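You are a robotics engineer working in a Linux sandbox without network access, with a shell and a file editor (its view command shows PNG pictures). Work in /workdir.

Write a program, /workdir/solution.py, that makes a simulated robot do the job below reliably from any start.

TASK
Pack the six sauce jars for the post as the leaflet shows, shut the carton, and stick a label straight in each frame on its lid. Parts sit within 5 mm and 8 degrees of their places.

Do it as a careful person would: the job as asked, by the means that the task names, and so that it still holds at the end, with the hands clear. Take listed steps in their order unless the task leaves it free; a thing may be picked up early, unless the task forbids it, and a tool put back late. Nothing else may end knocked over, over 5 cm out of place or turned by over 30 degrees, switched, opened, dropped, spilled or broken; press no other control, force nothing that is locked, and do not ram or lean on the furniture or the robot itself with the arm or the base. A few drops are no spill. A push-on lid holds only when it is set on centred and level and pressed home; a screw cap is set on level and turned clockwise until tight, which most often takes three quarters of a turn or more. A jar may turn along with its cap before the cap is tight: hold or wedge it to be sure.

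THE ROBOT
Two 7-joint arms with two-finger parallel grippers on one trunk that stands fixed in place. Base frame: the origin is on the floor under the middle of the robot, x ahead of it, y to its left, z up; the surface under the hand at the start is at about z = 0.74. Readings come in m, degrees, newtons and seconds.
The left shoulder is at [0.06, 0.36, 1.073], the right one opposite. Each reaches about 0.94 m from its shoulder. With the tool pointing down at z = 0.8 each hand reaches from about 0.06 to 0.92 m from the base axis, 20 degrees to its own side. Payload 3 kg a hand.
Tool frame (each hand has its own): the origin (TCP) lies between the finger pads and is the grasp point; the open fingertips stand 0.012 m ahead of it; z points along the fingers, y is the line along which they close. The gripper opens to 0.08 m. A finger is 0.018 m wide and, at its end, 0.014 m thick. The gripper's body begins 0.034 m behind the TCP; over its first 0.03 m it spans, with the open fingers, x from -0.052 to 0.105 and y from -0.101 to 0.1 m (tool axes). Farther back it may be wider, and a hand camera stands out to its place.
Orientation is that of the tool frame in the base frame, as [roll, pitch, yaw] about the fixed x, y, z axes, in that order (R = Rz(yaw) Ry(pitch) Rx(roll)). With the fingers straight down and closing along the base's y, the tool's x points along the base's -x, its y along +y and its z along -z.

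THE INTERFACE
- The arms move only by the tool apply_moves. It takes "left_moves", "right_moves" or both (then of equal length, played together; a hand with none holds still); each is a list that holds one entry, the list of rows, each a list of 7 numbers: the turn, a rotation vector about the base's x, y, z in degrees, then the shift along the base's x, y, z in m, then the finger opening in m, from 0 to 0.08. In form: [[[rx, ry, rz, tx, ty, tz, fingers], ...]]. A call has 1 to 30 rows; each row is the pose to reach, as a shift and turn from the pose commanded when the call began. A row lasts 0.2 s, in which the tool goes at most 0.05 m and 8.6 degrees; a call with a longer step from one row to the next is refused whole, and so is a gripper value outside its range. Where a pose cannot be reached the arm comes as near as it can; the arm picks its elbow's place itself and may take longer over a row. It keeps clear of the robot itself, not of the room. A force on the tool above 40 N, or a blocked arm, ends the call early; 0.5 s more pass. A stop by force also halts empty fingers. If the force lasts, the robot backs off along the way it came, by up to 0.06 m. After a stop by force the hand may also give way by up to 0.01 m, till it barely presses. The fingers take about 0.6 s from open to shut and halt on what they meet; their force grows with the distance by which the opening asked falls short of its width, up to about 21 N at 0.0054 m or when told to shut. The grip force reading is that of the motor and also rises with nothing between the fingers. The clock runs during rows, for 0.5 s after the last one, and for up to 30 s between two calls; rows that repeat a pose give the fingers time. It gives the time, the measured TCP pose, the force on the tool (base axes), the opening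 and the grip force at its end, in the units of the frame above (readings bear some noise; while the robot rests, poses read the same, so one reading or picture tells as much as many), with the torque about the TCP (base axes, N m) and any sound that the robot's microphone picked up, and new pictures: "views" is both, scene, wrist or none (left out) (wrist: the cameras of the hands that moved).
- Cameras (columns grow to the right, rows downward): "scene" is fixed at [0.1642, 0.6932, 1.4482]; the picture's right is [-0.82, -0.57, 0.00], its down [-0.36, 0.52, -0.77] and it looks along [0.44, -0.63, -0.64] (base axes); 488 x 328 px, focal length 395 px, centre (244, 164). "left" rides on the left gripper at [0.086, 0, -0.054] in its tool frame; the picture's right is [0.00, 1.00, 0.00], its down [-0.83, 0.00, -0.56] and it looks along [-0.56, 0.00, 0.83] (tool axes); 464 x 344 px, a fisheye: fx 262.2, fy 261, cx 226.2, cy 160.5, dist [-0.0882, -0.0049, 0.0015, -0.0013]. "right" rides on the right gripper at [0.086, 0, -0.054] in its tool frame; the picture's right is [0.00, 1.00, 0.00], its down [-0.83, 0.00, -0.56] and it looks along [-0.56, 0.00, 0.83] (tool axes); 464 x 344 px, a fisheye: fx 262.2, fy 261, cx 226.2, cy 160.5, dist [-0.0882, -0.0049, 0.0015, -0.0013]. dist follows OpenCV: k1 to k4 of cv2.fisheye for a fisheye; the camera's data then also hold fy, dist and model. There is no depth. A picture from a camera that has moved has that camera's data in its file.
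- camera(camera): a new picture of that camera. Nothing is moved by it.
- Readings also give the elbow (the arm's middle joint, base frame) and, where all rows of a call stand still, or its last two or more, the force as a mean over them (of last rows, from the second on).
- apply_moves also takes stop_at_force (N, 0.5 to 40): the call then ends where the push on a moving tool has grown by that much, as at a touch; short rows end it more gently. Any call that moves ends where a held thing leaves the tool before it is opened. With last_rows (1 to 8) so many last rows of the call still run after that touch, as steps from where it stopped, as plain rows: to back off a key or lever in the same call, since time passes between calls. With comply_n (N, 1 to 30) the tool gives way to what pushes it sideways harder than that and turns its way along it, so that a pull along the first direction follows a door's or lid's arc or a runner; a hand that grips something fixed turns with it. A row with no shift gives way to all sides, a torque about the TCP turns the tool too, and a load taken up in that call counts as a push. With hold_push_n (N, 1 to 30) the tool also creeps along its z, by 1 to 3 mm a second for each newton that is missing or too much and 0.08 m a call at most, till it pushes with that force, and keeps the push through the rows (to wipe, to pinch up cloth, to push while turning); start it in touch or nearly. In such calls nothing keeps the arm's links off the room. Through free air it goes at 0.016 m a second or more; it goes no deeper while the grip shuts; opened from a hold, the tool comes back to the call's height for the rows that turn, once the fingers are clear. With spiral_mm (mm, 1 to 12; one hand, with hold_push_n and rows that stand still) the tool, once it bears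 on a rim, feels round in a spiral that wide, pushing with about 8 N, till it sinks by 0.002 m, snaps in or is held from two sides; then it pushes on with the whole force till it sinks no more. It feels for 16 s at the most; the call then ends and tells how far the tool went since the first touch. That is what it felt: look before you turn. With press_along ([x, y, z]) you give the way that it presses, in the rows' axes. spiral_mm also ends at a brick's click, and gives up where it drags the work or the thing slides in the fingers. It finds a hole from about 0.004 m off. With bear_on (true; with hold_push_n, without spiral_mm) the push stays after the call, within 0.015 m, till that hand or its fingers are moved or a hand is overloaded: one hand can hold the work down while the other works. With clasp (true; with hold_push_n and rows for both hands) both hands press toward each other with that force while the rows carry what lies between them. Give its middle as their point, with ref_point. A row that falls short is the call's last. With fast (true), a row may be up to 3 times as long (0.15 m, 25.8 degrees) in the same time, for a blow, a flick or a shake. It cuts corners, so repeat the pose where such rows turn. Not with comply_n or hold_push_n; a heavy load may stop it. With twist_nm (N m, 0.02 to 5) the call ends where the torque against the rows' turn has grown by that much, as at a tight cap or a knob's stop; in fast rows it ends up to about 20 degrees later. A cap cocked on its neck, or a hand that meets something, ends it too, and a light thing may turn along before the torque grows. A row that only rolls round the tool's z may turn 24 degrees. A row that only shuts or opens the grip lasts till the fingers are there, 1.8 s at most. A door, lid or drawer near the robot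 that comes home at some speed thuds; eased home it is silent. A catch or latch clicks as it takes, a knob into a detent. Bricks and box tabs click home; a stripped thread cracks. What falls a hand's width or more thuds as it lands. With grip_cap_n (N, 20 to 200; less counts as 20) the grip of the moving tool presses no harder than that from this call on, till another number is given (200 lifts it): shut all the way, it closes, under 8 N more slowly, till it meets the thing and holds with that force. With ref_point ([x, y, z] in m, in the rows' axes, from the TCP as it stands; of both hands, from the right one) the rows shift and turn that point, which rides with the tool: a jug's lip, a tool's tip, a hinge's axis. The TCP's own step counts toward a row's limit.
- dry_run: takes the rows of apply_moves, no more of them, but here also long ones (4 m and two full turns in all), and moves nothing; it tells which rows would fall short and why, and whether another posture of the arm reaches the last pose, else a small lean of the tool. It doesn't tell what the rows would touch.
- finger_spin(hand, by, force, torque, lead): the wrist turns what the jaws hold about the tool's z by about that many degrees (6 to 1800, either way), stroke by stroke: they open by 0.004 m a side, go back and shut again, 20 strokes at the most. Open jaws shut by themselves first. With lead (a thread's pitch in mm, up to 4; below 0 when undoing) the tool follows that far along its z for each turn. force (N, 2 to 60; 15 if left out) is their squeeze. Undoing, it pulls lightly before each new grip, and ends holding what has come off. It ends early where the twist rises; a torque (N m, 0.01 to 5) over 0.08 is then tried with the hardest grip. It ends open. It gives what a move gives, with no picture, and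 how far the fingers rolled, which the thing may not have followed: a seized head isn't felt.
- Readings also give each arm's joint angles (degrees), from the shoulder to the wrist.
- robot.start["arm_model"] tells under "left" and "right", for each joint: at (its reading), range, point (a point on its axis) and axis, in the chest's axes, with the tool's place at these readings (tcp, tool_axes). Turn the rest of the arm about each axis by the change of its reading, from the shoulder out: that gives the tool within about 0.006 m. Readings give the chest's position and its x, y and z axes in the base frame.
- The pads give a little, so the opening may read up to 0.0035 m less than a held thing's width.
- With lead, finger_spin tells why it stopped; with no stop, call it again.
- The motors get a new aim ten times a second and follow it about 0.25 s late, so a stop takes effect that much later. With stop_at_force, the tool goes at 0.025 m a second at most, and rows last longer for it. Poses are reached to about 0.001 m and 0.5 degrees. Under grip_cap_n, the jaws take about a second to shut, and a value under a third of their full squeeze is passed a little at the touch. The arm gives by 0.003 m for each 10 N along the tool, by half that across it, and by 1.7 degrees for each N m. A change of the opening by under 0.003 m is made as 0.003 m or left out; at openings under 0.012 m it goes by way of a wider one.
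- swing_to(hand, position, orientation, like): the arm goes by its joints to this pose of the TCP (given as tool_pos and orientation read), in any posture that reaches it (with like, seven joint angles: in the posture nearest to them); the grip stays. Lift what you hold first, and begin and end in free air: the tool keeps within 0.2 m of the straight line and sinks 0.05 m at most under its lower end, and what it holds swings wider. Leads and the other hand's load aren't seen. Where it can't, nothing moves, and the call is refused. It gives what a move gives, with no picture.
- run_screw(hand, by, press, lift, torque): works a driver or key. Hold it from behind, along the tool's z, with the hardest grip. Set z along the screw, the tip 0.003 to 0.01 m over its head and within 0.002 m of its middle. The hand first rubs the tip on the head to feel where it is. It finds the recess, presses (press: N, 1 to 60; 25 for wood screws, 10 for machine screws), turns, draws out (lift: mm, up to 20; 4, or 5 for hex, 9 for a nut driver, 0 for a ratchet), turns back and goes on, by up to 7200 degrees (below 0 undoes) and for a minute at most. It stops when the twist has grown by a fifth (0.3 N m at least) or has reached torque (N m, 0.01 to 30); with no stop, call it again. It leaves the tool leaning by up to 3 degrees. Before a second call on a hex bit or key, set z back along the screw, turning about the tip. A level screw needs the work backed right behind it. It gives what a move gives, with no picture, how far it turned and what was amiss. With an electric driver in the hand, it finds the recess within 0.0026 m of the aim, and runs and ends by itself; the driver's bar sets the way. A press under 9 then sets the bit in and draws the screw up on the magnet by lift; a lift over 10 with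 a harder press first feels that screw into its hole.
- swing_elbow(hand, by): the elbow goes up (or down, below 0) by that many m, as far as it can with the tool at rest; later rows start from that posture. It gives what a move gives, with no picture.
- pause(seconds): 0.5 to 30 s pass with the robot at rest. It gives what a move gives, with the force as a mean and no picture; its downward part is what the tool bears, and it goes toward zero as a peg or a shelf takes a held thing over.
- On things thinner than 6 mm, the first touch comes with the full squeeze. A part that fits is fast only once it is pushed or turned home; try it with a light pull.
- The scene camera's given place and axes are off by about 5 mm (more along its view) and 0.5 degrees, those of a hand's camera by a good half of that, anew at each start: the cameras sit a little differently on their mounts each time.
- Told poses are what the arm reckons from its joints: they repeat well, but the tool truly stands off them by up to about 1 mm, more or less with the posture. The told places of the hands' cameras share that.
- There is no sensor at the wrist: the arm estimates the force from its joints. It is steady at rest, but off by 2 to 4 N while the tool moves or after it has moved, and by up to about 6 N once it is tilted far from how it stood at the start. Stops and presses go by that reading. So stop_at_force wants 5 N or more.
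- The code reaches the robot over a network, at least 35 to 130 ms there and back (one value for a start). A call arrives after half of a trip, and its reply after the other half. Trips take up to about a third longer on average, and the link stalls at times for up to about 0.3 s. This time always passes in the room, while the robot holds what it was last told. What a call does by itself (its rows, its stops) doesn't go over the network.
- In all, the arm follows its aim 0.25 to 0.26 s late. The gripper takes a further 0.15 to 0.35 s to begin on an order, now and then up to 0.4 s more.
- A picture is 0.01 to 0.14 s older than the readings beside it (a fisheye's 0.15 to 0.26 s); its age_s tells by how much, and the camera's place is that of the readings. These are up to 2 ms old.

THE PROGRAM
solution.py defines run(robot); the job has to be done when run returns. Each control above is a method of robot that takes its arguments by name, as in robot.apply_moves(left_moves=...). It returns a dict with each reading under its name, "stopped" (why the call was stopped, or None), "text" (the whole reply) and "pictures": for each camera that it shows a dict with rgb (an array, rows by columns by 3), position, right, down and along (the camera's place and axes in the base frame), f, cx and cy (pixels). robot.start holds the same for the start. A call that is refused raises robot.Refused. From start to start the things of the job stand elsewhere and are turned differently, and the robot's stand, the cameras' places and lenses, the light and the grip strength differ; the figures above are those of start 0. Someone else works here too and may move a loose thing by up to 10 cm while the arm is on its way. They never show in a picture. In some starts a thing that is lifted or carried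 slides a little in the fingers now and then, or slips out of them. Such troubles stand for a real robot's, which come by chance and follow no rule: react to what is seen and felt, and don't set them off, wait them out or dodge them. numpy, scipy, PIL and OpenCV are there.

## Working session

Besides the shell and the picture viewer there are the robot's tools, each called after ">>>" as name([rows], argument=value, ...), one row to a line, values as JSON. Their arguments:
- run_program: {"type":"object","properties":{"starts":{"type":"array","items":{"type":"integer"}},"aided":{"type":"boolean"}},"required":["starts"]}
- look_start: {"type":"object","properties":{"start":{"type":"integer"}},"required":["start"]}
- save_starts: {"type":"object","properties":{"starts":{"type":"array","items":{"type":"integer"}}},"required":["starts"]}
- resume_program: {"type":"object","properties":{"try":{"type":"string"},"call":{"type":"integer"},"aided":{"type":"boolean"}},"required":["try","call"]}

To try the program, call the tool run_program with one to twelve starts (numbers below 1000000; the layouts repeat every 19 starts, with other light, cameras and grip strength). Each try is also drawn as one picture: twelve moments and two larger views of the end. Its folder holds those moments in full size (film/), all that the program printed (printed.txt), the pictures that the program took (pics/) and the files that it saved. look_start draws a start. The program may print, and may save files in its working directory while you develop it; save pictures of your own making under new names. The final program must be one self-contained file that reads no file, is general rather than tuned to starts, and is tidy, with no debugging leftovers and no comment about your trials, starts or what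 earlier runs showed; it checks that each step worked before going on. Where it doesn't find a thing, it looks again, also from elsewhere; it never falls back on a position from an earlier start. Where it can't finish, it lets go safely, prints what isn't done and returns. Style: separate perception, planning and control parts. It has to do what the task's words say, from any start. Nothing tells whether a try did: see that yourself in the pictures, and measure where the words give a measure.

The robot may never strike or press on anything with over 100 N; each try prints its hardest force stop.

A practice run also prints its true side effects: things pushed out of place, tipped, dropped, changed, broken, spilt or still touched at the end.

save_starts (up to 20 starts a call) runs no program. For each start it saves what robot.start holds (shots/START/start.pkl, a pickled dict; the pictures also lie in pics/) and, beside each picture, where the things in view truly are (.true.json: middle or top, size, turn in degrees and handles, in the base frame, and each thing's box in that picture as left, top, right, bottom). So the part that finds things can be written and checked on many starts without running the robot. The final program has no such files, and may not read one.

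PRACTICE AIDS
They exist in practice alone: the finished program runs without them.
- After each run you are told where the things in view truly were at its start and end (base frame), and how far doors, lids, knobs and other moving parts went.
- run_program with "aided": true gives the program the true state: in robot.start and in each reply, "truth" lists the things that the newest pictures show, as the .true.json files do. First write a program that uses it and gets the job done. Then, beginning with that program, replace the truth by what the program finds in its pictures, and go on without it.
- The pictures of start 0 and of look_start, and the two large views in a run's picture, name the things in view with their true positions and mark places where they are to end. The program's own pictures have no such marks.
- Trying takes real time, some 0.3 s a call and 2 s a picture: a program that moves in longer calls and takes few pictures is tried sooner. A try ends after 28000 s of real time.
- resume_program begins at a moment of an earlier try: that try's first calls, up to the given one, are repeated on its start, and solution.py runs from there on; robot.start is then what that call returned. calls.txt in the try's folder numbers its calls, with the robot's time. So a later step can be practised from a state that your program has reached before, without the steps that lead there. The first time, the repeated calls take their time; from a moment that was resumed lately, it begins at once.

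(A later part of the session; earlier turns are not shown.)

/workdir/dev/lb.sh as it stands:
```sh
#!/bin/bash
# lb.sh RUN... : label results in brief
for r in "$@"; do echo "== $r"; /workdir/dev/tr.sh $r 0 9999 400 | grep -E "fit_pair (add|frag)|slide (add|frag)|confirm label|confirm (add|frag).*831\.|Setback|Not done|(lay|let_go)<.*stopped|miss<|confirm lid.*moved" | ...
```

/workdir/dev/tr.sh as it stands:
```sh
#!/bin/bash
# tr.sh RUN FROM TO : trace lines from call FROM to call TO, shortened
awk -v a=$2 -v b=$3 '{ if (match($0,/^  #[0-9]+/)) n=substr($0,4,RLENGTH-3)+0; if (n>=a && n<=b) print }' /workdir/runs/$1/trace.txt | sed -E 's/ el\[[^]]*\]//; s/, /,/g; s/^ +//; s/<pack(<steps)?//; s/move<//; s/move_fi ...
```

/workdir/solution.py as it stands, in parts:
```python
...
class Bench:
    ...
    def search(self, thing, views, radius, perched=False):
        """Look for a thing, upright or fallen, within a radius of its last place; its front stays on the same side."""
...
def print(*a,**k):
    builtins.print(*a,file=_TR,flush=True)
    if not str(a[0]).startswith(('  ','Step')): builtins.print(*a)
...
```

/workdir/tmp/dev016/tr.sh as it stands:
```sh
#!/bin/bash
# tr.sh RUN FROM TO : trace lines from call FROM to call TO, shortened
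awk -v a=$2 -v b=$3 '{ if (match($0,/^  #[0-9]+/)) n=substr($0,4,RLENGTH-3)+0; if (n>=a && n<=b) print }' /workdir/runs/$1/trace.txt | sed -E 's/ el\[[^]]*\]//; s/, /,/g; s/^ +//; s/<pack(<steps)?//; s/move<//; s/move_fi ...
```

```bash
cd /workdir && n=$(grep -B30 -m1 "not where the hand" runs/037_start56/trace.txt | grep -o "^  #[0-9]*" | tail -1 | tr -d '# '); dev/tr.sh 037_start56 $((n-8)) $((n+28)) 150 | grep -v PIC;  dev/lb.sh 037_start43 037_start45 037_start52 037_start55 037_start56 037_start38 | grep -E "==|confirm (add|frag)" | cut -c1-120
```

```text
confirm jar -> True sup 0.84/77 [724.8 -105.5 740.0 | 0 0 0] moved [-0.2 0.2 0 | 0 0 0] TRUE-est [0.2,1.5,0] yaw 0.0
confirm jar -> False sup 0.00/0 [707.7 -267.1 740.0 | 0 0 0] moved [0 0.0 0 | 0 0.0 0] TRUE-est [-0.7,1.1,0] yaw 0.0
#221 t488.5 r travel<approach n14 [724.9 -105.6 864.7 | 180 16.0 -60.1] e[0.1,-0.1,-0.3] F[0.8,1.7,-1.3] op0.0604 gf0.0 
confirm jar -> True sup 0.75/76 [725.1 -105.4 740.0 | 0 0 0] moved [0.3 0.1 0 | 0 0 0] TRUE-est [-0.1,1.4,0] yaw 0.0
confirm jar -> False sup 0.00/0 [707.7 -267.1 740.0 | 0 0 0] moved [0 0.0 0 | 0 0.0 0] TRUE-est [-0.7,1.1,0] yaw 0.0
confirm jar -> False sup 0.00/0 [803.6 -255.8 740.0 | 0 0 0] moved [0 0.0 0 | 0 0.0 0] TRUE-est [-0.6,1.8,0] yaw 0.0
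#223 t494.8 r travel<approach n14 [725.3 -104.9 865.2 | 180 15.9 -135.1] e[0.2,0.5,0.2] F[0.4,2.2,0.7] op0.0604 gf0.0 
confirm jar -> True sup 0.88/78 [725.2 -105.5 740.0 | 0 0 0] moved [0.1 -0.1 0 | 0 0 0] TRUE-est [-0.2,1.5,0] yaw 0.0
confirm jar -> False sup 0.00/0 [707.7 -267.1 740.0 | 0 0 0] moved [0 0.0 0 | 0 0.0 0] TRUE-est [-0.7,1.1,0] yaw 0.0
#225 t501.0 r travel<approach n14 [725.6 -105.3 864.9 | 180 15.9 -60.1] e[0.4,0.2,-0.1] F[0.9,0.8,-1.8] op0.0604 gf0.0 
confirm jar -> True sup 0.71/77 [725.0 -105.8 740.0 | 0 0 0] moved [-0.2 -0.3 0 | 0 0 0.0] TRUE-est [0,1.8,0] yaw 0.0
confirm jar -> False sup 0.00/0 [707.7 -267.1 740.0 | 0 0 0] moved [0 0.0 0 | 0 0.0 0] TRUE-est [-0.7,1.1,0] yaw 0.0
confirm jar -> False sup 0.00/0 [804.6 -255.8 740.0 | 0 0 0] moved [0 0.0 0 | 0 0.0 0] TRUE-est [-1.6,1.8,0] yaw 0.0
#227 t507.2 r travel<approach n14 [725.4 -105.7 865.6 | 180 16.0 -134.7] e[0.4,0.1,0.6] F[1.6,2.4,0.3] op0.0604 gf0.1 
confirm jar -> True sup 0.94/77 [725.0 -105.3 740.0 | 0 0 0] moved [0 0.5 0 | 0 0 0.0] TRUE-est [0,1.3,0] yaw 0.0
confirm jar -> False sup 0.00/0 [707.7 -267.1 740.0 | 0 0 0] moved [0 0.0 0 | 0 0.0 0] TRUE-est [-0.7,1.1,0] yaw 0.0
Setback: the jar is not where the hand can take it.
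#229 t509.0 r back_off<recovering n5 [725.4 -105.9 875.2 | 180 16.0 -134.7] e[0,-0.2,-0.4] F[0.8,1.5,-1.6] op0.0604 gf0.1 
#230 t510.6 l back_off<recovering n5 [418.9 500.2 1050.4 | 180 -0.2 -179.9] e[-0.4,-0.2,0.2] F[-1.0,0.6,-0.7] op0.08 gf0.2 
confirm jar -> True sup 0.84/77 [725.0 -105.7 740.0 | 0 0 0] moved [0 -0.4 0 | 0 0 0] TRUE-est [0,1.7,0] yaw 0.0
#232 t521.7 r travel<approach n16 [724.6 -105.3 865.2 | 180 16.2 -60.1] e[-0.4,0.4,0.2] F[0.8,1.0,0.5] op0.0604 gf0.0 
confirm jar -> True sup 0.82/76 [725.0 -105.4 740.0 | 0 0 0] moved [0 0.2 0 | 0 0 0] TRUE-est [0,1.4,0] yaw 0.0
confirm jar -> False sup 0.00/0 [707.7 -267.1 740.0 | 0 0 0] moved [0 0.0 0 | 0 0.0 0] TRUE-est [-0.7,1.1,0] yaw 0.0
confirm jar -> False sup 0.00/0 [803.8 -255.6 740.0 | 0 0 0] moved [0 0.0 0 | 0 0.0 0] TRUE-est [-0.8,1.6,0] yaw 0.0
#234 t527.6 r travel<approach n14 [725.4 -105.3 864.8 | 180 15.9 -135.1] e[0.4,0.1,-0.2] F[1.2,0.8,-0.8] op0.0604 gf0.0 
confirm jar -> True sup 0.83/78 [725.3 -105.3 740.0 | 0 0 0] moved [0.3 0.2 0 | 0 0 0] TRUE-est [-0.3,1.3,0] yaw 0.0
confirm jar -> False sup 0.00/0 [707.7 -267.1 740.0 | 0 0 0] moved [0 0.0 0 | 0 0.0 0] TRUE-est [-0.7,1.1,0] yaw 0.0
#236 t533.6 r travel<approach n14 [725.2 -105.8 864.8 | 180 16.2 -60.2] e[-0.1,-0.5,-0.2] F[0.4,1.6,-0.5] op0.0604 gf0.1 
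confirm jar -> True sup 0.79/76 [725.2 -105.4 740.0 | 0 0 0] moved [-0.1 -0.1 0 | 0 0.0 0] TRUE-est [-0.2,1.4,0] yaw 0.0
confirm jar -> False sup 0.00/0 [707.7 -267.1 740.0 | 0 0 0] moved [0 0.0 0 | 0 0.0 0] TRUE-est [-0.7,1.1,0] yaw 0.0
confirm jar -> False sup 0.00/0 [804.0 -255.5 740.0 | 0 0 0] moved [0 0.0 0 | 0 0.0 0] TRUE-est [-1.0,1.5,0] yaw 0.0
#238 t539.5 r travel<approach n14 [725.2 -105.1 865.1 | 180 16.0 -135.0] e[0,0.3,0.1] F[2.5,2.6,0.7] op0.0604 gf0.1 
confirm jar -> True sup 0.91/78 [724.7 -105.6 740.0 | 0 0 0] moved [-0.5 -0.1 0 | 0 0 0] TRUE-est [0.3,1.6,0] yaw 0.0
confirm jar -> False sup 0.00/0 [707.7 -267.1 740.0 | 0 0 0] moved [0 0.0 0 | 0 0.0 0] TRUE-est [-0.7,1.1,0] yaw 0.0
#240 t545.4 r travel<approach n14 [724.6 -105.6 865.1 | 180 16.0 -59.9] e[-0.1,0,0.1] F[-0.2,0.3,-0.2] op0.0604 gf0.1 
confirm jar -> True sup 0.82/76 [725.1 -105.6 740.0 | 0 0 0] moved [0.4 0 0 | 0 0 0] TRUE-est [-0.1,1.6,0] yaw 0.0
confirm jar -> False sup 0.00/0 [707.7 -267.1 740.0 | 0 0 0] moved [0 0.0 0 | 0 0.0 0] TRUE-est [-0.7,1.1,0] yaw 0.0
confirm jar -> False sup 0.00/0 [803.7 -255.5 740.0 | 0 0 0] moved [0 0.0 0 | 0 0.0 0] TRUE-est [-0.7,1.5,0] yaw 0.0
#242 t551.3 r travel<approach n14 [725.4 -105.7 865.3 | 180 16.0 -135.0] e[0.3,-0.1,0.3] F[1.1,2.3,0.5] op0.0604 gf0.1 
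confirm jar -> True sup 0.86/77 [724.9 -105.6 740.0 | 0 0 0] moved [-0.1 0 0 | 0 0 0] TRUE-est [0.1,1.6,0] yaw 0.0
confirm jar -> False sup 0.00/0 [707.7 -267.1 740.0 | 0 0 0] moved [0 0.0 0 | 0 0.0 0] TRUE-est [-0.7,1.1,0] yaw 0.0
Setback: the jar is not where the hand can take it.
#244 t553.1 r back_off<recovering n5 [725.6 -106.0 875.0 | 180 16.0 -135.0] e[0.2,-0.3,-0.3] F[1.8,1.8,-1.4] op0.0604 gf0.1 
#245 t554.7 l back_off<recovering n5 [419.0 500.2 1060.4 | 180 -0.2 -179.9] e[0.1,0,0.0] F[-2.3,-0.9,-2.2] op0.08 gf0.0 
confirm jar -> True sup 0.91/77 [724.8 -105.6 740.0 | 0 0 0] moved [-0.1 -0.1 0 | 0 0 0] TRUE-est [0.2,1.6,0] yaw 0.0
#247 t566.3 r travel<use n20 [419.8 -459.8 1039.8 | 180 -0.1 179.8] e[-0.2,0.2,-0.2] F[0,1.7,-0.6] op0.08 gf0.0 
#248 t567.5 l travel<approach n3 [419.4 500.3 1040.5 | 180 -0.2 -179.9] e[-0.6,0.3,0.5] F[-0.9,0.4,-0.8] op0.08 gf0.0 
#249 t573.2 l travel<approach n25 [724.4 -105.9 864.7 | 180 8.0 135.0] e[-0.4,-0.3,-0.3] F[-2.8,1.5,2.6] op0.06 gf0.1 
confirm jar -> True sup 0.87/75 [726.0 -103.8 740.0 | 0 0 0] moved [1.1 1.8 0 | 0 0 0] TRUE-est [-1.0,-0.2,0] yaw 0.0
#251 t577.6 l approach<pick n6 [726.5 -103.3 836.0 | 180 8.0 135.0] e[0.5,0.5,0.5] F[-2.0,0.9,0.7] op0.06 gf0.1 
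confirm jar -> True sup 0.89/75 [726.0 -104.1 740.0 | 0 0 -45.0] moved [0.2 -0.2 0 | 0 0.0 0] TRUE-est [-1.0,0.1,0] yaw 0.0
confirm jar -> True sup 0.87/150 [726.0 -103.9 740.0 | 0 0 -45.0] moved [-0.1 0.1 0 | 0 0.0 0] TRUE-est [-1.0,-0.1,0] yaw 0.0
#253 t580.3 l pick<fetch n10 [725.7 -104.3 803.3 | 180 8.0 135.0] e[-0.3,-0.4,-0.2] F[-1.6,1.0,0.6] op0.06 gf0.0 
#254 t582.0 l set_fingers<pick<fetch n2 [725.6 -104.4 803.4 | 180 8.0 135.0] e[-0.3,-0.4,-0.1] F[-1.6,0.3,0.8] op0.0428 gf37.5 
#255 t584.0 l pick<fetch n7 [725.6 -103.8 823.4 | 180 8.0 135.0] e[-0.2,0.3,0] F[-1.5,0,-3.1] op0.0428 gf37.1 
#256 t590.1 l travel<carry n27 [736.8 121.4 882.9 | 180 7.8 -129.6] e[-0.2,0.2,-0.6] F[0.5,0.4,-1.8] op0.0428 gf37.1 
== 037_start43
confirm address label sup 1.00/73  moved [-1.3 1.0 0 | 0 0 0]
confirm fragile label sup 1.00/144  moved [0.4 0.5 0 | 0 0 0.1]
== 037_start45
confirm address label sup 1.00/73  moved [-1.3 0.9 0 | 0 0 0.1]
confirm fragile label sup 1.00/96  moved [0.5 1.5 0 | 0 0.0 0.4]
== 037_start52
confirm address label sup 1.00/72  moved [-0.3 -0.2 0 | 0 0 -0.1]
confirm fragile label sup 1.00/144  moved [-1.3 0.7 0 | 0 0.0 -0.1]
== 037_start55
confirm address label sup 1.00/80  moved [-0.9 0.5 0 | 0 0 -0.6]
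confirm fragile label sup 1.00/99  moved [-1.0 1.5 0 | 0 0 -0.1]
== 037_start56
confirm address label sup 1.00/79  moved [-0.4 1.4 0 | 0 0 0.2] TRUE-est [-0.9,-0.2,-0.2] yaw -0.2
confirm fragile label sup 1.00/98  moved [0.2 2.5 0 | 0 0 0.6]
== 037_start38
confirm address label sup 1.00/78  moved [-0.6 0.3 0 | 0 0 -0.7]
confirm fragile label sup 0.99/100  moved [-0.4 1.6 0 | 0 0.0 -0.4]
```

```bash
cd /workdir && cat dev/p0_geom.py > solution.py && cat >> solution.py <<'EOF'
import re
def run(robot):
    for side,sg in (('left',1),('right',-1)):
        p=np.array(robot.start[side+'_tool_pos']); S=np.array([0.06,0.36*sg])
        for b in (-70,-50,-30,-10,10,30):
            line=f'{side} bearing {b}:'
            d=np.array([np.cos(np.radians(b)),sg*np.sin(np.radians(b))])
            for z in (0.755,0.78,0.81,0.865,0.95,1.04):
                rs=np.arange(0.34,0.225,-0.004)
                rows=[[0,0,0,*(np.r_[S+0.42*d,z]-p),0.08]]+[[0,0,0,*(np.r_[S+r*d,z]-p),0.08] for r in rs]
                t=robot.dry_run(**{side+'_moves':[np.array(rows).tolist()]})['text']
                m=re.search(r'row (\d+): ([^;]*); short by ([0-9.]+)',t)
                if m: line+=' z%.0f %.0f %s |'%(z*1000,(rs[max(int(m[1])-2,0)]+float(m[3]))*1000,m[2].replace('the arm would meet ','')[:13])
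                else: line+=' '+t[:40]
            print(line)
EOF
```

```text
(no output)
```

>>> run_program(starts=[5], aided=true)

```text
start 5: the program ran to its end; ended at 9 s after 72 calls; force stops 0; side effects: none; picture: runs/038_start5/film.png
truly, at the start (base frame, m): jar carton middle [0.56, 0.106, 0.763], turned -89.0 degrees; foam pad middle [0.403, 0.077, 0.745], turned -95.0 degrees; long divider middle [0.385, 0.38, 0.764], turned -90.0 degrees; short divider middle [0.343, 0.38, 0.764], turned -90.0 degrees; short divider middle [0.301, 0.38, 0.764], turned -90.0 degrees; net sleeve middle [0.29, -0.066, 0.764], turned 90.0 degrees; sauce jar middle [0.538, -0.063, 0.775], turned -95.0 degrees; net sleeve middle [0.315, -0.142, 0.764], turned 88.0 degrees; sauce jar middle [0.496, -0.188, 0.775], turned -88.0 degrees; net sleeve middle [0.259, -0.228, 0.764], turned -28.0 degrees; sauce jar middle [0.486, -0.266, 0.775], turned -64.0 degrees; net sleeve middle [0.407, -0.224, 0.764], turned -82.0 degrees; sauce jar middle [0.618, -0.051, 0.775], turned -83.0 degrees; net sleeve middle [0.405, -0.124, 0.764], turned 136.0 degrees; sauce jar middle [0.59, -0.17, 0.775], turned 97.0 degrees; net sleeve middle [0.672, -0.235, 0.764], turned 52.0 degrees
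truly, at the end (base frame, m): jar carton middle [0.56, 0.106, 0.763], turned -89.0 degrees; foam pad middle [0.403, 0.077, 0.745], turned -95.0 degrees; long divider middle [0.385, 0.38, 0.764], turned -90.0 degrees; short divider middle [0.343, 0.38, 0.764], turned -90.0 degrees; short divider middle [0.301, 0.38, 0.764], turned -90.0 degrees; net sleeve middle [0.29, -0.066, 0.764], turned 90.0 degrees; sauce jar middle [0.538, -0.063, 0.775], turned -95.0 degrees; net sleeve middle [0.315, -0.142, 0.764], turned 88.0 degrees; sauce jar middle [0.496, -0.188, 0.775], turned -88.0 degrees; net sleeve middle [0.259, -0.228, 0.764], turned -28.0 degrees; sauce jar middle [0.486, -0.266, 0.775], turned -64.0 degrees; net sleeve middle [0.407, -0.224, 0.764], turned -82.0 degrees; sauce jar middle [0.618, -0.051, 0.775], turned -83.0 degrees; net sleeve middle [0.405, -0.124, 0.764], turned 136.0 degrees; sauce jar middle [0.59, -0.17, 0.775], turned 97.0 degrees; net sleeve middle [0.672, -0.235, 0.764], turned 52.0 degrees
left bearing -70: z755 327 the robot's b | every row is in reach z810 245 joint 4 at it | z865 258 joint 4 at it | z950 239 joint 2, 4 at | every row is in reach
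left bearing -50: every row is in reach every row is in reach z810 245 joint 4 at it | z865 259 joint 4 at it | z950 239 joint 2, 4 at | every row is in reach
left bearing -30: every row is in reach every row is in reach z810 245 joint 4 at it | z865 259 joint 4 at it | z950 239 joint 2, 4 at | every row is in reach
left bearing -10: every row is in reach every row is in reach z810 245 joint 4 at it | z865 258 joint 4 at it | z950 241 joint 2, 4 at | every row is in reach
left bearing 10: every row is in reach every row is in reach z810 245 joint 4 at it | z865 259 joint 4 at it | z950 239 joint 2, 4 at | every row is in reach
left bearing 30: every row is in reach every row is in reach z810 245 joint 4 at it | z865 259 joint 4 at it | z950 239 joint 2, 4 at | every row is in reach
right bearing -70: z755 328 the robot's b | every row is in reach z810 246 joint 4 at it | z865 260 joint 4 at it | z950 240 joint 2, 4 at | every row is in reach
right bearing -50: every row is in reach every row is in reach z810 246 joint 4 at it | z865 260 joint 4 at it | z950 240 joint 2, 4 at | every row is in reach
right bearing -30: every row is in reach every row is in reach z810 245 joint 4 at it | z865 260 joint 4 at it | z950 240 joint 2, 4 at | every row is in reach
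right bearing -10: every row is in reach every row is in reach z810 245 joint 4 at it | z865 259 joint 4 at it | z950 242 joint 2, 4 at | every row is in reach
right bearing 10: every row is in reach every row is in reach z810 245 joint 4 at it | z865 259 joint 4 at it | z950 240 joint 2, 4 at | every row is in reach
right bearing 30: every row is in reach every row is in reach z810 245 joint 4 at it | z865 259 joint 4 at it | z950 240 joint 2, 4 at | every row is in reach
```

```bash
cd /workdir; ls dev; wc -l dev/p*.py; cat dev/build.sh; cat dev/p3_plan.py
```

```text
base.py
build.sh
crop.py
d0.py
e1.py
e2.py
e3.py
e4.py
e5.py
e6.py
e7.py
e8.py
ed.py
env.py
held.py
lab.sh
lb.sh
mkresume.py
mont.py
p0_geom.py
p1_view.py
p2_things.py
p2b_bench.py
p3_plan.py
p4_control.py
p5_job.py
see.py
show.py
sv.py
t1.py
t10.py
t11.py
t12.py
t13.py
t14.py
t2.py
t3.py
t4.py
t5.py
t6.py
t7.py
t8.py
t9.py
tail.py
tools.py
tr.sh
x_control.py
xl.py
xl2.py
xlabel.py
xs.py
xstate.py
xstate13.py
   80 dev/p0_geom.py
  462 dev/p1_view.py
  175 dev/p2_things.py
  174 dev/p2b_bench.py
  432 dev/p3_plan.py
  116 dev/p4_control.py
  498 dev/p5_job.py
 1937 total
#!/bin/bash
cd /workdir
cat dev/p0_geom.py dev/p1_view.py dev/p2_things.py dev/p2b_bench.py dev/p3_plan.py dev/p4_control.py dev/p5_job.py > tmp/sol.py
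for f in "$@"; do cat dev/$f.py >> tmp/sol.py; done
python3 -c "compile(open('tmp/sol.py').read(),'s','exec')" && cp tmp/sol.py solution.py && wc -l solution.py


# ---------------------------------------------------------------------------
# Planning 1: reach, clearance and routes
# ---------------------------------------------------------------------------

SIDES = "left", "right"
OTHER_SIDE = dict(zip(SIDES, reversed(SIDES)))
SHOULDERS = {"left": np.array([0.06, 0.36, 1.073]), "right": np.array([0.06, -0.36, 1.073])}
REST_PLACES = {"left": np.array([0.42, 0.50, 1.04]), "right": np.array([0.42, -0.46, 1.04])}
ROLL_MIDDLE = {"left": -45.0, "right": 45.0}        # of the last joint, from the arm's bearing
CAMERA_PLACE, CAMERA_AXIS = np.array([0.086, 0, -0.054]), np.array([-0.563, 0, 0.826])
WIDE_OPEN, HANDS_APART = 0.08, 0.225
HAND_EXTRAS = np.array([(87, 0, 20, 20, -38), (50, 0, 20, 12, -55),         # camera and its stalk
                        (-41, 0, 11, 22, -38), (-13, 0, 65, 78, -108)]) * MM    # plug and wrist


def tool_pose(place, yaw=0.0, lean=(0, 0, 0)):
    """Fingers down and turned by yaw, then leant by a rotation vector."""
    return shift(*place) @ turn(lean, 1.0) @ turn(Z, yaw) @ DOWN


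def flange_of(pose):
    return pose[:3, 3] - 0.207 * pose[:3, 2]


def bearing(side, place):
    way = place - SHOULDERS[side]
    return np.degrees(np.arctan2(way[1], way[0]))


def split_pose(side, pose):
    """Place, yaw and lean of a tool pose; the yaw lies within the range of the last joint."""
    axis = np.cross(-Z, pose[:3, 2])
    lean = unit(axis) * np.degrees(np.arctan2(np.linalg.norm(axis), -pose[2, 2]))
    middle = bearing(side, flange_of(pose)) + ROLL_MIDDLE[side]
    return np.r_[pose[:3, 3], middle + wrap(yaw_of(turn(lean, -1.0) @ pose @ DOWN) - middle), lean]


def steps_between(side, start, goal, stride, spin):
    """Even steps to the goal, none longer than stride (m) and spin (degrees)."""
    first = split_pose(side, start)
    change = split_pose(side, goal) - first
    count = max(np.linalg.norm(change[:3]) / stride, (abs(change[3]) + np.linalg.norm(change[4:])) / spin, 1)
    shares = np.linspace(0, 1, 1 + int(np.ceil(count)))[1:]
    return [tool_pose(part[:3], part[3], part[4:]) for part in first + shares[:, None] * change]


def roll_of(side, pose):
    """How far the last joint is turned from the middle of its range."""
    return split_pose(side, pose)[3] - bearing(side, flange_of(pose)) - ROLL_MIDDLE[side]


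def reach_margin(side, pose):
    """How far a pose lies within the arm's reach, in m; a degree of roll counts as 2 mm."""
    axis, outward = pose[:3, 2], flange_of(pose) - SHOULDERS[side]
    wrist = outward - 0.088 * unit(outward - (outward @ axis) * axis)
    across = np.linalg.norm((flange_of(pose) - SHOULDERS[OTHER_SIDE[side]])[:2])
    return min(0.712 - np.linalg.norm(wrist), np.linalg.norm(wrist[:2]) - 0.195, across - 0.22,
               (148 - abs(roll_of(side, pose))) * 2 * MM)


def crowds_other_arm(side, pose):
    """Whether a pose lies so near the other arm's place of rest that this arm has to be lifted."""
    shoulder, hand = SHOULDERS[OTHER_SIDE[side]][:2], REST_PLACES[OTHER_SIDE[side]][:2]
    arm, way = hand - shoulder, flange_of(pose)[:2] - shoulder
    return np.linalg.norm(way - np.clip(way @ arm / (arm @ arm), 0, 1) * arm) < HANDS_APART


def hand_columns(opening, load=None):
    """The hand and its load as columns that reach back along the tool: middle x y, half x y, front z."""
    columns = [(*middle[:2], *half[:2], middle[2] + half[2]) for middle, half in hand_blocks(opening)]
    columns += list(HAND_EXTRAS)
    if load is not None:
        shape, grip = load
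        points = apply(grip, np.vstack([shape.tops, shape.tops * (1, 1, 0)]))
        low, high = points.min(axis=0), points.max(axis=0)
        columns.append((*(low + high)[:2] / 2, *(high - low)[:2] / 2, high[2]))
    return np.array(columns)


class Obstacles:
    """Points on the tops of things."""

    def __init__(self, things):
        clouds = [apply(thing.pose, thing.shape.tops) for thing in things]
        self.count, self.points = len(clouds), np.vstack([np.zeros((0, 3)), *clouds])
        self.owners = np.repeat(np.arange(self.count), [len(cloud) for cloud in clouds]).astype(int)

    def gaps(self, pose, columns):
        """The gap between the hand and each thing, 0.1 m at most."""
        near = (np.abs(self.points[:, :2] - pose[:2, 3]) < 0.22).all(axis=1)
        local = apply(inverse(pose), self.points[near])[:, None]
        sideways = (np.abs(local[..., :2] - columns[:, :2]) - columns[:, 2:4]).max(axis=-1)
        gaps = np.full(self.count + 1, 0.1)
        np.minimum.at(gaps, self.owners[near], np.maximum(sideways, local[..., 2] - columns[:, 4]).min(axis=1))
        return gaps


def height_over_bench(pose, columns):
    lowest = columns[:, [0, 1, 4]] @ pose[2, :3] - columns[:, 2:4] @ np.abs(pose[2, :2])
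    return pose[2, 3] + lowest.min() - BENCH


def strain(side, poses, columns, obstacles):
    """How awkward it is to hold the hand in these poses; endless if it cannot be done."""
    margin = min(reach_margin(side, pose) for pose in poses)
    if margin < 0 or min(height_over_bench(pose, columns) for pose in poses) < 1.5 * MM:
        return np.inf
    gaps = np.min([obstacles.gaps(pose, columns) for pose in poses], axis=0)
    if gaps.min() < 1.5 * MM:
        return np.inf
    roll = roll_of(side, poses[0]) + ROLL_MIDDLE[side]
    pointing, outward = poses[0][:2, 2], unit(poses[0][:2, 3] - SHOULDERS[side][:2])
    leaning = (pointing @ pointing) ** 2 * (2.5 - 2 * unit(pointing) @ outward)
    tight = 2 * np.exp(-gaps / (4 * MM)).sum() + np.exp(-margin / (15 * MM)) + crowds_other_arm(side, poses[0])
    return tight + 0.08 * (roll / 90) ** 2 + leaning


def plan_route(side, start, goal, columns, obstacles):
    """Waypoints that rise, cross and sink, as low and direct as clearance and reach allow."""
    best, best_cost, best_gap = None, np.inf, 0.0
    detours = itertools.product(np.arange(0, 0.2, 0.015), (0, 0.06, 0.12, 0.18, -0.08))
    for rise, pull in sorted(detours, key=lambda detour: 2 * detour[0] + abs(detour[1])):
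        if 2 * rise + abs(pull) >= best_cost:
            break
        height = max(start[2, 3], goal[2, 3]) + rise
        first, last = (raised(pose, height - pose[2, 3]) for pose in (start, goal))
        corners = [first, last]
        if pull:
            far = max(first[0, 3], last[0, 3]) - pull
            corners[1:1] = [shift(x=-pull if pull < 0 else min(far - pose[0, 3], 0)) @ pose for pose in corners]
        path = [first] + [pose for a, b in zip(corners, corners[1:]) for pose in steps_between(side, a, b, 0.02, 10)]
        gap = min(obstacles.gaps(pose, columns).min() for pose in path)
        margin = min(reach_margin(side, pose) for pose in path)
        cost = 2 * rise + abs(pull) + 40 * max(14 * MM - gap, 0) + 20 * max(-margin, 0)
        if cost < best_cost:
            best, best_cost, best_gap = corners + [goal], cost, gap
    if best_gap < 1 * MM:
        raise Setback("there is no clear way for the hand")
    return best


def camera_aimed(target, distance, heading, lean):
    """The tool pose whose camera faces the heading and looks straight at the target."""
    pose = turn(Z, heading) @ turn(Y, -lean) @ DOWN
    return shift(*(target - apply(pose, CAMERA_PLACE + distance * CAMERA_AXIS))) @ pose


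def plan_viewpoint(side, target, distance, swing, obstacles):
    """A pose from which to look at a place, swung round it from the arm's own side; or None."""
    options = []
    for lean, more in itertools.product((0, -12, 12, -24, 24), (1.0, 1.25, 1.5)):
        pose = camera_aimed(target, distance * more, bearing(side, target) + swing, lean)
        if pose[2, 3] > BENCH + 0.12:
            cost = strain(side, [pose], hand_columns(WIDE_OPEN), obstacles)
            options.append((cost + 0.1 * (lean / 12) ** 2 + more, pose))
    cost, pose = min(options, key=lambda option: option[0])
    return pose if np.isfinite(cost) else None


def plan_watch(side, hand, load, base, things):
    """Where the idle hand's camera sees most of a held thing and of a corner of its base; or None."""
    obstacles, options = Obstacles(things), []
    marks = [apply(thing.pose, thing.shape.points) for thing in (load, base)]
    target = (marks[0].mean(axis=0) + marks[1].mean(axis=0)) / 2
    for heading, lean, distance in itertools.product((30, 40, 50, 60, 70), (21, 29, 37), (0.33, 0.38, 0.43)):
        heading *= 1 if side == "right" else -1
        pose = camera_aimed(target, distance, heading, lean)
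        if flat_distance(pose, hand.pose) < HANDS_APART:
            continue
        eye, cost = apply(pose, CAMERA_PLACE), strain(side, [pose], hand_columns(WIDE_OPEN), obstacles)
        blockers = [hand] + [thing for thing in things if thing not in (load, base) and thing.place[2] < BENCH + MM]
        for points, weight in zip(marks, (2, 1)):
            cost += weight * np.any([thing.hides(eye, points, 0) for thing in blockers], axis=0).mean()
        options.append((cost + 2 * distance + 0.4 * np.cos(np.radians(2 * (heading - yaw_of(base.pose)))) ** 2, pose))
    cost, pose = min(options, key=lambda option: option[0], default=(np.inf, None))
    return pose if np.isfinite(cost) else None


def rest_pose(side):
    return tool_pose(REST_PLACES[side])


def sweep_poses(side):
    """Poses from which the two hand cameras together see the whole bench."""
    stops = {"left": ((0.43, 0.25, 10), (0.58, 0.10, 5), (0.72, 0.34, 0)),
             "right": ((0.41, -0.18, 10), (0.72, -0.20, 0), (0.56, -0.30, 5))}
    return [tool_pose((x, y, 1.045), 0, lean * Y) for x, y, lean in stops[side]]


# ---------------------------------------------------------------------------
# Planning 2: how each part is taken, and where it goes
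# ---------------------------------------------------------------------------

@dataclass
class Handling:
    """How a kind of part is handled; lengths are in m."""

    grasps: list            # tool poses in the part's frame, each with a price
    turns: tuple            # turns about its upright axis that make no difference
    approach: float         # finger openings: coming in, holding, letting go
    squeeze: float
    release: float
    width: tuple            # the range of the opening's reading while it is held
    mouth: float            # height above its seat at which it starts to enter
    push: float             # force (N) that ends the way in
    play: float             # how well it has to be aimed
    watched: bool           # whether the other hand's camera helps to aim it
    drop: float = 0.0       # it is let go so much higher, where the fingers cannot follow
    snug: float = 0.0       # on this last stretch it may bind, and takes a firmer push


def grasp(height, along=0.0, yaw=0.0, tilt=0.0):
    return shift(along * MM, 0, height * MM) @ turn(Z, yaw) @ turn(Y, tilt) @ DOWN


def round_grasps(height, extra=0.0):
    return [(grasp(height + abs(tilt) / 15, tilt=tilt), extra + abs(tilt) / 40)
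            for tilt in (0, -8, 8, -16, 16, -24, 24, -32, 32)]


def righting_grasps(height):
    """From the side, for standing up a round part that has fallen over."""
    return [(grasp(height, tilt=tilt), 6 + abs(tilt - 62) / 20) for tilt in (62, 52, 72)]


def divider_grasps(offsets):
    return [(grasp(height, sense * along), (height - 30) / 8 + along / 150)
            for along in offsets for sense in (-1, 1) for height in (30, 33, 36)]


ANY_TURN, HALF_TURN = tuple(range(0, 360, 15)), (0, 180)
HANDLING = {
    PAD: Handling([(grasp(14), 0), (grasp(15), 0.15), (grasp(16), 0.6)], HALF_TURN, 0.048, 0.024, 0.046,
                  (0.015, 0.040), 0.042, 7, 0.0012, True),
    LONG: Handling(divider_grasps((0, 14, 28, 50, 68)), HALF_TURN, 0.018, 0.0, 0.018,
                   (0.0012, 0.005), 0.032, 8, 0.0015, True, snug=0.020),
    SHORT: Handling(divider_grasps((17, 28, 40)), HALF_TURN, 0.018, 0.0, 0.018,
                    (0.0012, 0.005), 0.034, 8, 0.0015, True, snug=0.015),
    SLEEVE: Handling(round_grasps(45) + round_grasps(50, 2.5) + righting_grasps(38), ANY_TURN, 0.068, 0.048, 0.060,
                     (0.038, 0.056), 0.034, 7, 0.0025, False, drop=0.005),
    JAR: Handling(round_grasps(63) + righting_grasps(48), ANY_TURN, 0.060, 0.030, 0.054,
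                  (0.038, 0.047), 0.048, 7, 0.0015, False),
    LID: Handling([(grasp(94, yaw=yaw), 0) for yaw in (90, -90)], (0,), 0.040, 0.0, 0.040,
                  (0.007, 0.014), 0.022, 15, 0.0010, True),
}
PAD_SEAT, LONG_SEAT, LID_SEAT = shift(z=4 * MM), shift(z=14 * MM), shift(z=24 * MM)
SHORT_SEATS = [upright(side * 31.5 * MM, 0, 14 * MM, side * 90) for side in (-1, 1)]
CELL_SEATS = [shift(x * MM, y * MM, 14 * MM) for x in (-63, 0, 63) for y in (31.5, -31.5)]
LABEL_FRAMES = (ADDRESS, shift(-55 * MM, 0, 67.2 * MM)), (FRAGILE, shift(55 * MM, 0, 67.2 * MM))


@dataclass(eq=False)
class Seat:
    """Where a part belongs, in the frame of the thing that takes it."""

    base: Thing
    offset: np.ndarray

    @property
    def pose(self):
        return self.base.pose @ self.offset


@dataclass
class Transfer:
    """An arm, a grasp, and the part's turn when it is taken."""

    side: str
    grasp: np.ndarray
    turn: float
    cost: float


def best_turn(side, pose, tool_in_part, turns, opening, obstacles):
    """The least strain of a grasp on a part at a pose, and the part's turn that gives it."""
    columns = hand_columns(opening)
    tools = [pose @ turn(Z, angle) @ tool_in_part for angle in turns]
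    return min((strain(side, [tool, raised(tool, 0.03), raised(tool, 0.09)], columns, obstacles), angle)
               for tool, angle in zip(tools, turns))


def plan_transfer(thing, goal, others, busy_side, failed=()):
    """The easiest way for one hand to take a thing and set it at the goal; or None.

    The busy hand is favoured. The arms and grasps of transfers that have failed are shunned.
    """
    way, obstacles, best = HANDLING[thing.shape], Obstacles(others), None
    for (tool_in_part, price), side in itertools.product(way.grasps, SIDES):
        price += 0.2 * (side != busy_side) + 0.4 * ((thing.place[1] > goal[1, 3] - 0.08) != (side == "left"))
        price += sum(0.5 * (old.side == side) + 0.5 * (old.grasp is tool_in_part) for old in failed)
        if best and price >= best.cost:
            continue
        taking, angle = best_turn(side, thing.pose, tool_in_part, way.turns, way.approach, obstacles)
        if price + taking >= (best.cost if best else np.inf):
            continue
        leaving, _ = best_turn(side, raised(goal, way.drop), tool_in_part, way.turns, way.release, obstacles)
        cost = price + taking + leaving
        if cost < (best.cost if best else np.inf):
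            best = Transfer(side, tool_in_part, angle, cost)
    return best


def plan_stopover(thing, goal, others, spots, busy_side):
    """The best free spot at which to stand a thing that no hand can bring to its goal at once; or None."""
    obstacles, options = Obstacles(others), []
    footprint = np.array([[0, 0, *thing.shape.tops[:, :2].max(axis=0), 0.2]])
    for spot in spots:
        if obstacles.gaps(spot, footprint).min() > 8 * MM:
            first = plan_transfer(thing, spot, others, busy_side)
            second = first and plan_transfer(Thing(thing.shape, spot), goal, others, first.side)
            if second:
                options.append((first.cost + second.cost, spot))
    return min(options, key=lambda option: option[0])[1] if options else None


def way_in(shape):
    """A part's poses, from its seat, on the way in.

    A divider has little play between the walls. It dips one end in, brings that against
    the wall, which nudges the carton into line, and only then lowers the other end.
    """
    if shape not in (LONG, SHORT):
        return [shift(z=HANDLING[shape].drop - 1.5 * MM)]
    dip = turn(Y, np.degrees(4.5 * MM / shape.tops[:, 0].max()))
    return [shift(x * MM, 0, z * MM) @ slant for x, z, slant in (
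        (-2.5, 39, dip), (-2.5, 31.5, dip), (3, 31.5, dip), (3, 26, np.eye(4)), (2, 22, np.eye(4)), (2, -1.5, np.eye(4)))]


def misfit(shape, pose, wanted):
    """The largest sideways and upward miss of a part's underside, and its lean from the wanted pose."""
    offset = inverse(wanted) @ pose
    if shape.period == 0:
        points = np.zeros((1, 3))
    else:
        points = shape.tops * (1, 1, 0)
    miss = apply(offset, points) - points
    return np.linalg.norm(miss[:, :2], axis=1).max(), miss[:, 2].max(), lean_of(offset)


# ---------------------------------------------------------------------------
# Planning 3: peeling a label off by its free end, and laying it down
# ---------------------------------------------------------------------------

class LabelMoves:
    """Tool poses in a label's frame (mm). The fingers slope down towards it and close on its faces.

    The label bends at two creases; its first third, the tab, juts out from the feeder.
    A skew swings the hand sideways in the label's plane, away from what stands near.
    """

    HALF, THIRD, BITE = 40.0, 26.7, 2.5     # the tab's end lies BITE behind the TCP
    JAW, PARTED, HOVER = 44.0, 26.0, 1.8
    LAYING_SLOPE = 70.0

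    def __init__(self, side, slope, skew):
        self.side, self.slope, self.skew = side, slope, skew
        corner = 9 * abs(np.sin(np.radians(skew))) + 12 * (np.cos(np.radians(skew)) - 1)
        self.flip = turn(Z, 0 if side == "left" else 180) @ shift(z=-corner * MM) @ turn(Y, skew)
        self.along = np.array([np.cos(np.radians(slope)), -np.sin(np.radians(slope))])
        self.across = np.array([-self.along[1], self.along[0]])

    def for_laying(self):
        return LabelMoves(self.side, self.LAYING_SLOPE, self.skew)

    def tool(self, point, slope=None):
        slope = self.slope if slope is None else slope
        return shift(0, point[0] * MM, point[1] * MM) @ turn(X, 90 - slope) @ DOWN @ self.flip

    @property
    def grip(self):
        """The pose of a straight, held label in the tool frame."""
        return inverse(self.tool((self.BITE - self.HALF, 0), 0))

    def under_tab(self, bend, jaw, back=0.0, up=0.0):
        """The lower finger under the end of the tab, which is bent up by so many degrees."""
        end = np.array([-np.cos(np.radians(bend)), np.sin(np.radians(bend))]) * self.THIRD
        end += (self.THIRD - self.HALF - back, up)
        return self.tool(end + self.BITE * self.along + jaw / 2 * self.across)

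    def peeled(self, angle, up=0.0):
        """Holding the tab while the middle third rises at an angle; the far crease bends half as much as the near one."""
        angles = np.radians([angle, max(angle - (self.slope - angle) / 2, 0)])
        crease = self.THIRD * np.array([-np.cos(angles).sum(), np.sin(angles).sum()]) + (self.HALF, up)
        return self.tool(crease - (self.THIRD - self.BITE) * self.along)

    def hanging(self):
        """The held label hangs straight down over the frame's middle."""
        return self.tool((0, 2 * self.HALF + 12), 90)

    def fingertips(self, pose):
        return apply(pose @ inverse(self.flip), 12 * MM * Z) / MM

    def laid(self, slide):
        """The label is pressed down up to its tab, as far as that leaves the lower finger clear of the lid."""
        clearance = self.fingertips(self.peeled(0) @ slide)[2] - 14 * self.along[0]
        return self.peeled(np.degrees(max(self.HOVER - clearance, -4) / self.THIRD))

    def parted(self, pressed, gap):
        """The fingers have parted from a pose in which they held the tab; the lower one has stayed at it."""
        return shift(0, *(gap / 2 * self.across + (0, 0.5)) * MM) @ pressed

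    def rocked(self, pressed, grip):
        """Just beyond upright: the upper fingertip hovers over the label, and the lower one has bent the tab down."""
        overlap = np.clip(self.fingertips(inverse(grip))[1] + self.HALF, 6, 22)
        behind = np.sqrt((self.THIRD + 1) ** 2 - (overlap + 3) ** 2)
        place = self.THIRD - self.HALF - behind + self.PARTED / 2, 14 + self.HOVER
        return shift(self.fingertips(pressed)[0] * MM) @ self.tool(place, 94)

    def opened_by(self, more):
        """The step, in the tool frame, that keeps the upper finger in place while the fingers open further."""
        return inverse(self.flip) @ shift(y=-more / 2 * MM) @ self.flip

    def dab(self, third, height):
        return LabelMoves(self.side, 90, 0).tool((third * self.THIRD, 12 + height))


def plan_label(label, frame, others):
    """The moves with the least strain that bring a label from the feeder into its frame; or None."""
    obstacles, options = Obstacles(others), []
    for side, slope, skew in itertools.product(SIDES, (60, 55, 65, 50, 45, 40), (0, -8, 8, -16, 16, -24, 24)):
        taking = LabelMoves(side, slope, skew)
        laying = taking.for_laying()
        cost = strain(side, [label.pose @ taking.under_tab(0, taking.JAW, back) for back in (14, 0)],
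                      hand_columns(taking.JAW * MM), obstacles)
        cost += strain(side, [label.pose @ taking.peeled(slope, up) for up in (0, 40)], hand_columns(0), obstacles)
        cost += strain(side, [frame @ laying.peeled(angle) for angle in (15, laying.slope)], hand_columns(0), obstacles)
        cost += strain(side, [raised(frame @ laying.rocked(laying.peeled(0), laying.grip), 0.008)], hand_columns(0), obstacles)
        options.append((cost + abs(slope - 60) / 15 + abs(skew) / 40, taking))
    cost, taking = min(options, key=lambda option: option[0])
    return taking if np.isfinite(cost) else None
```

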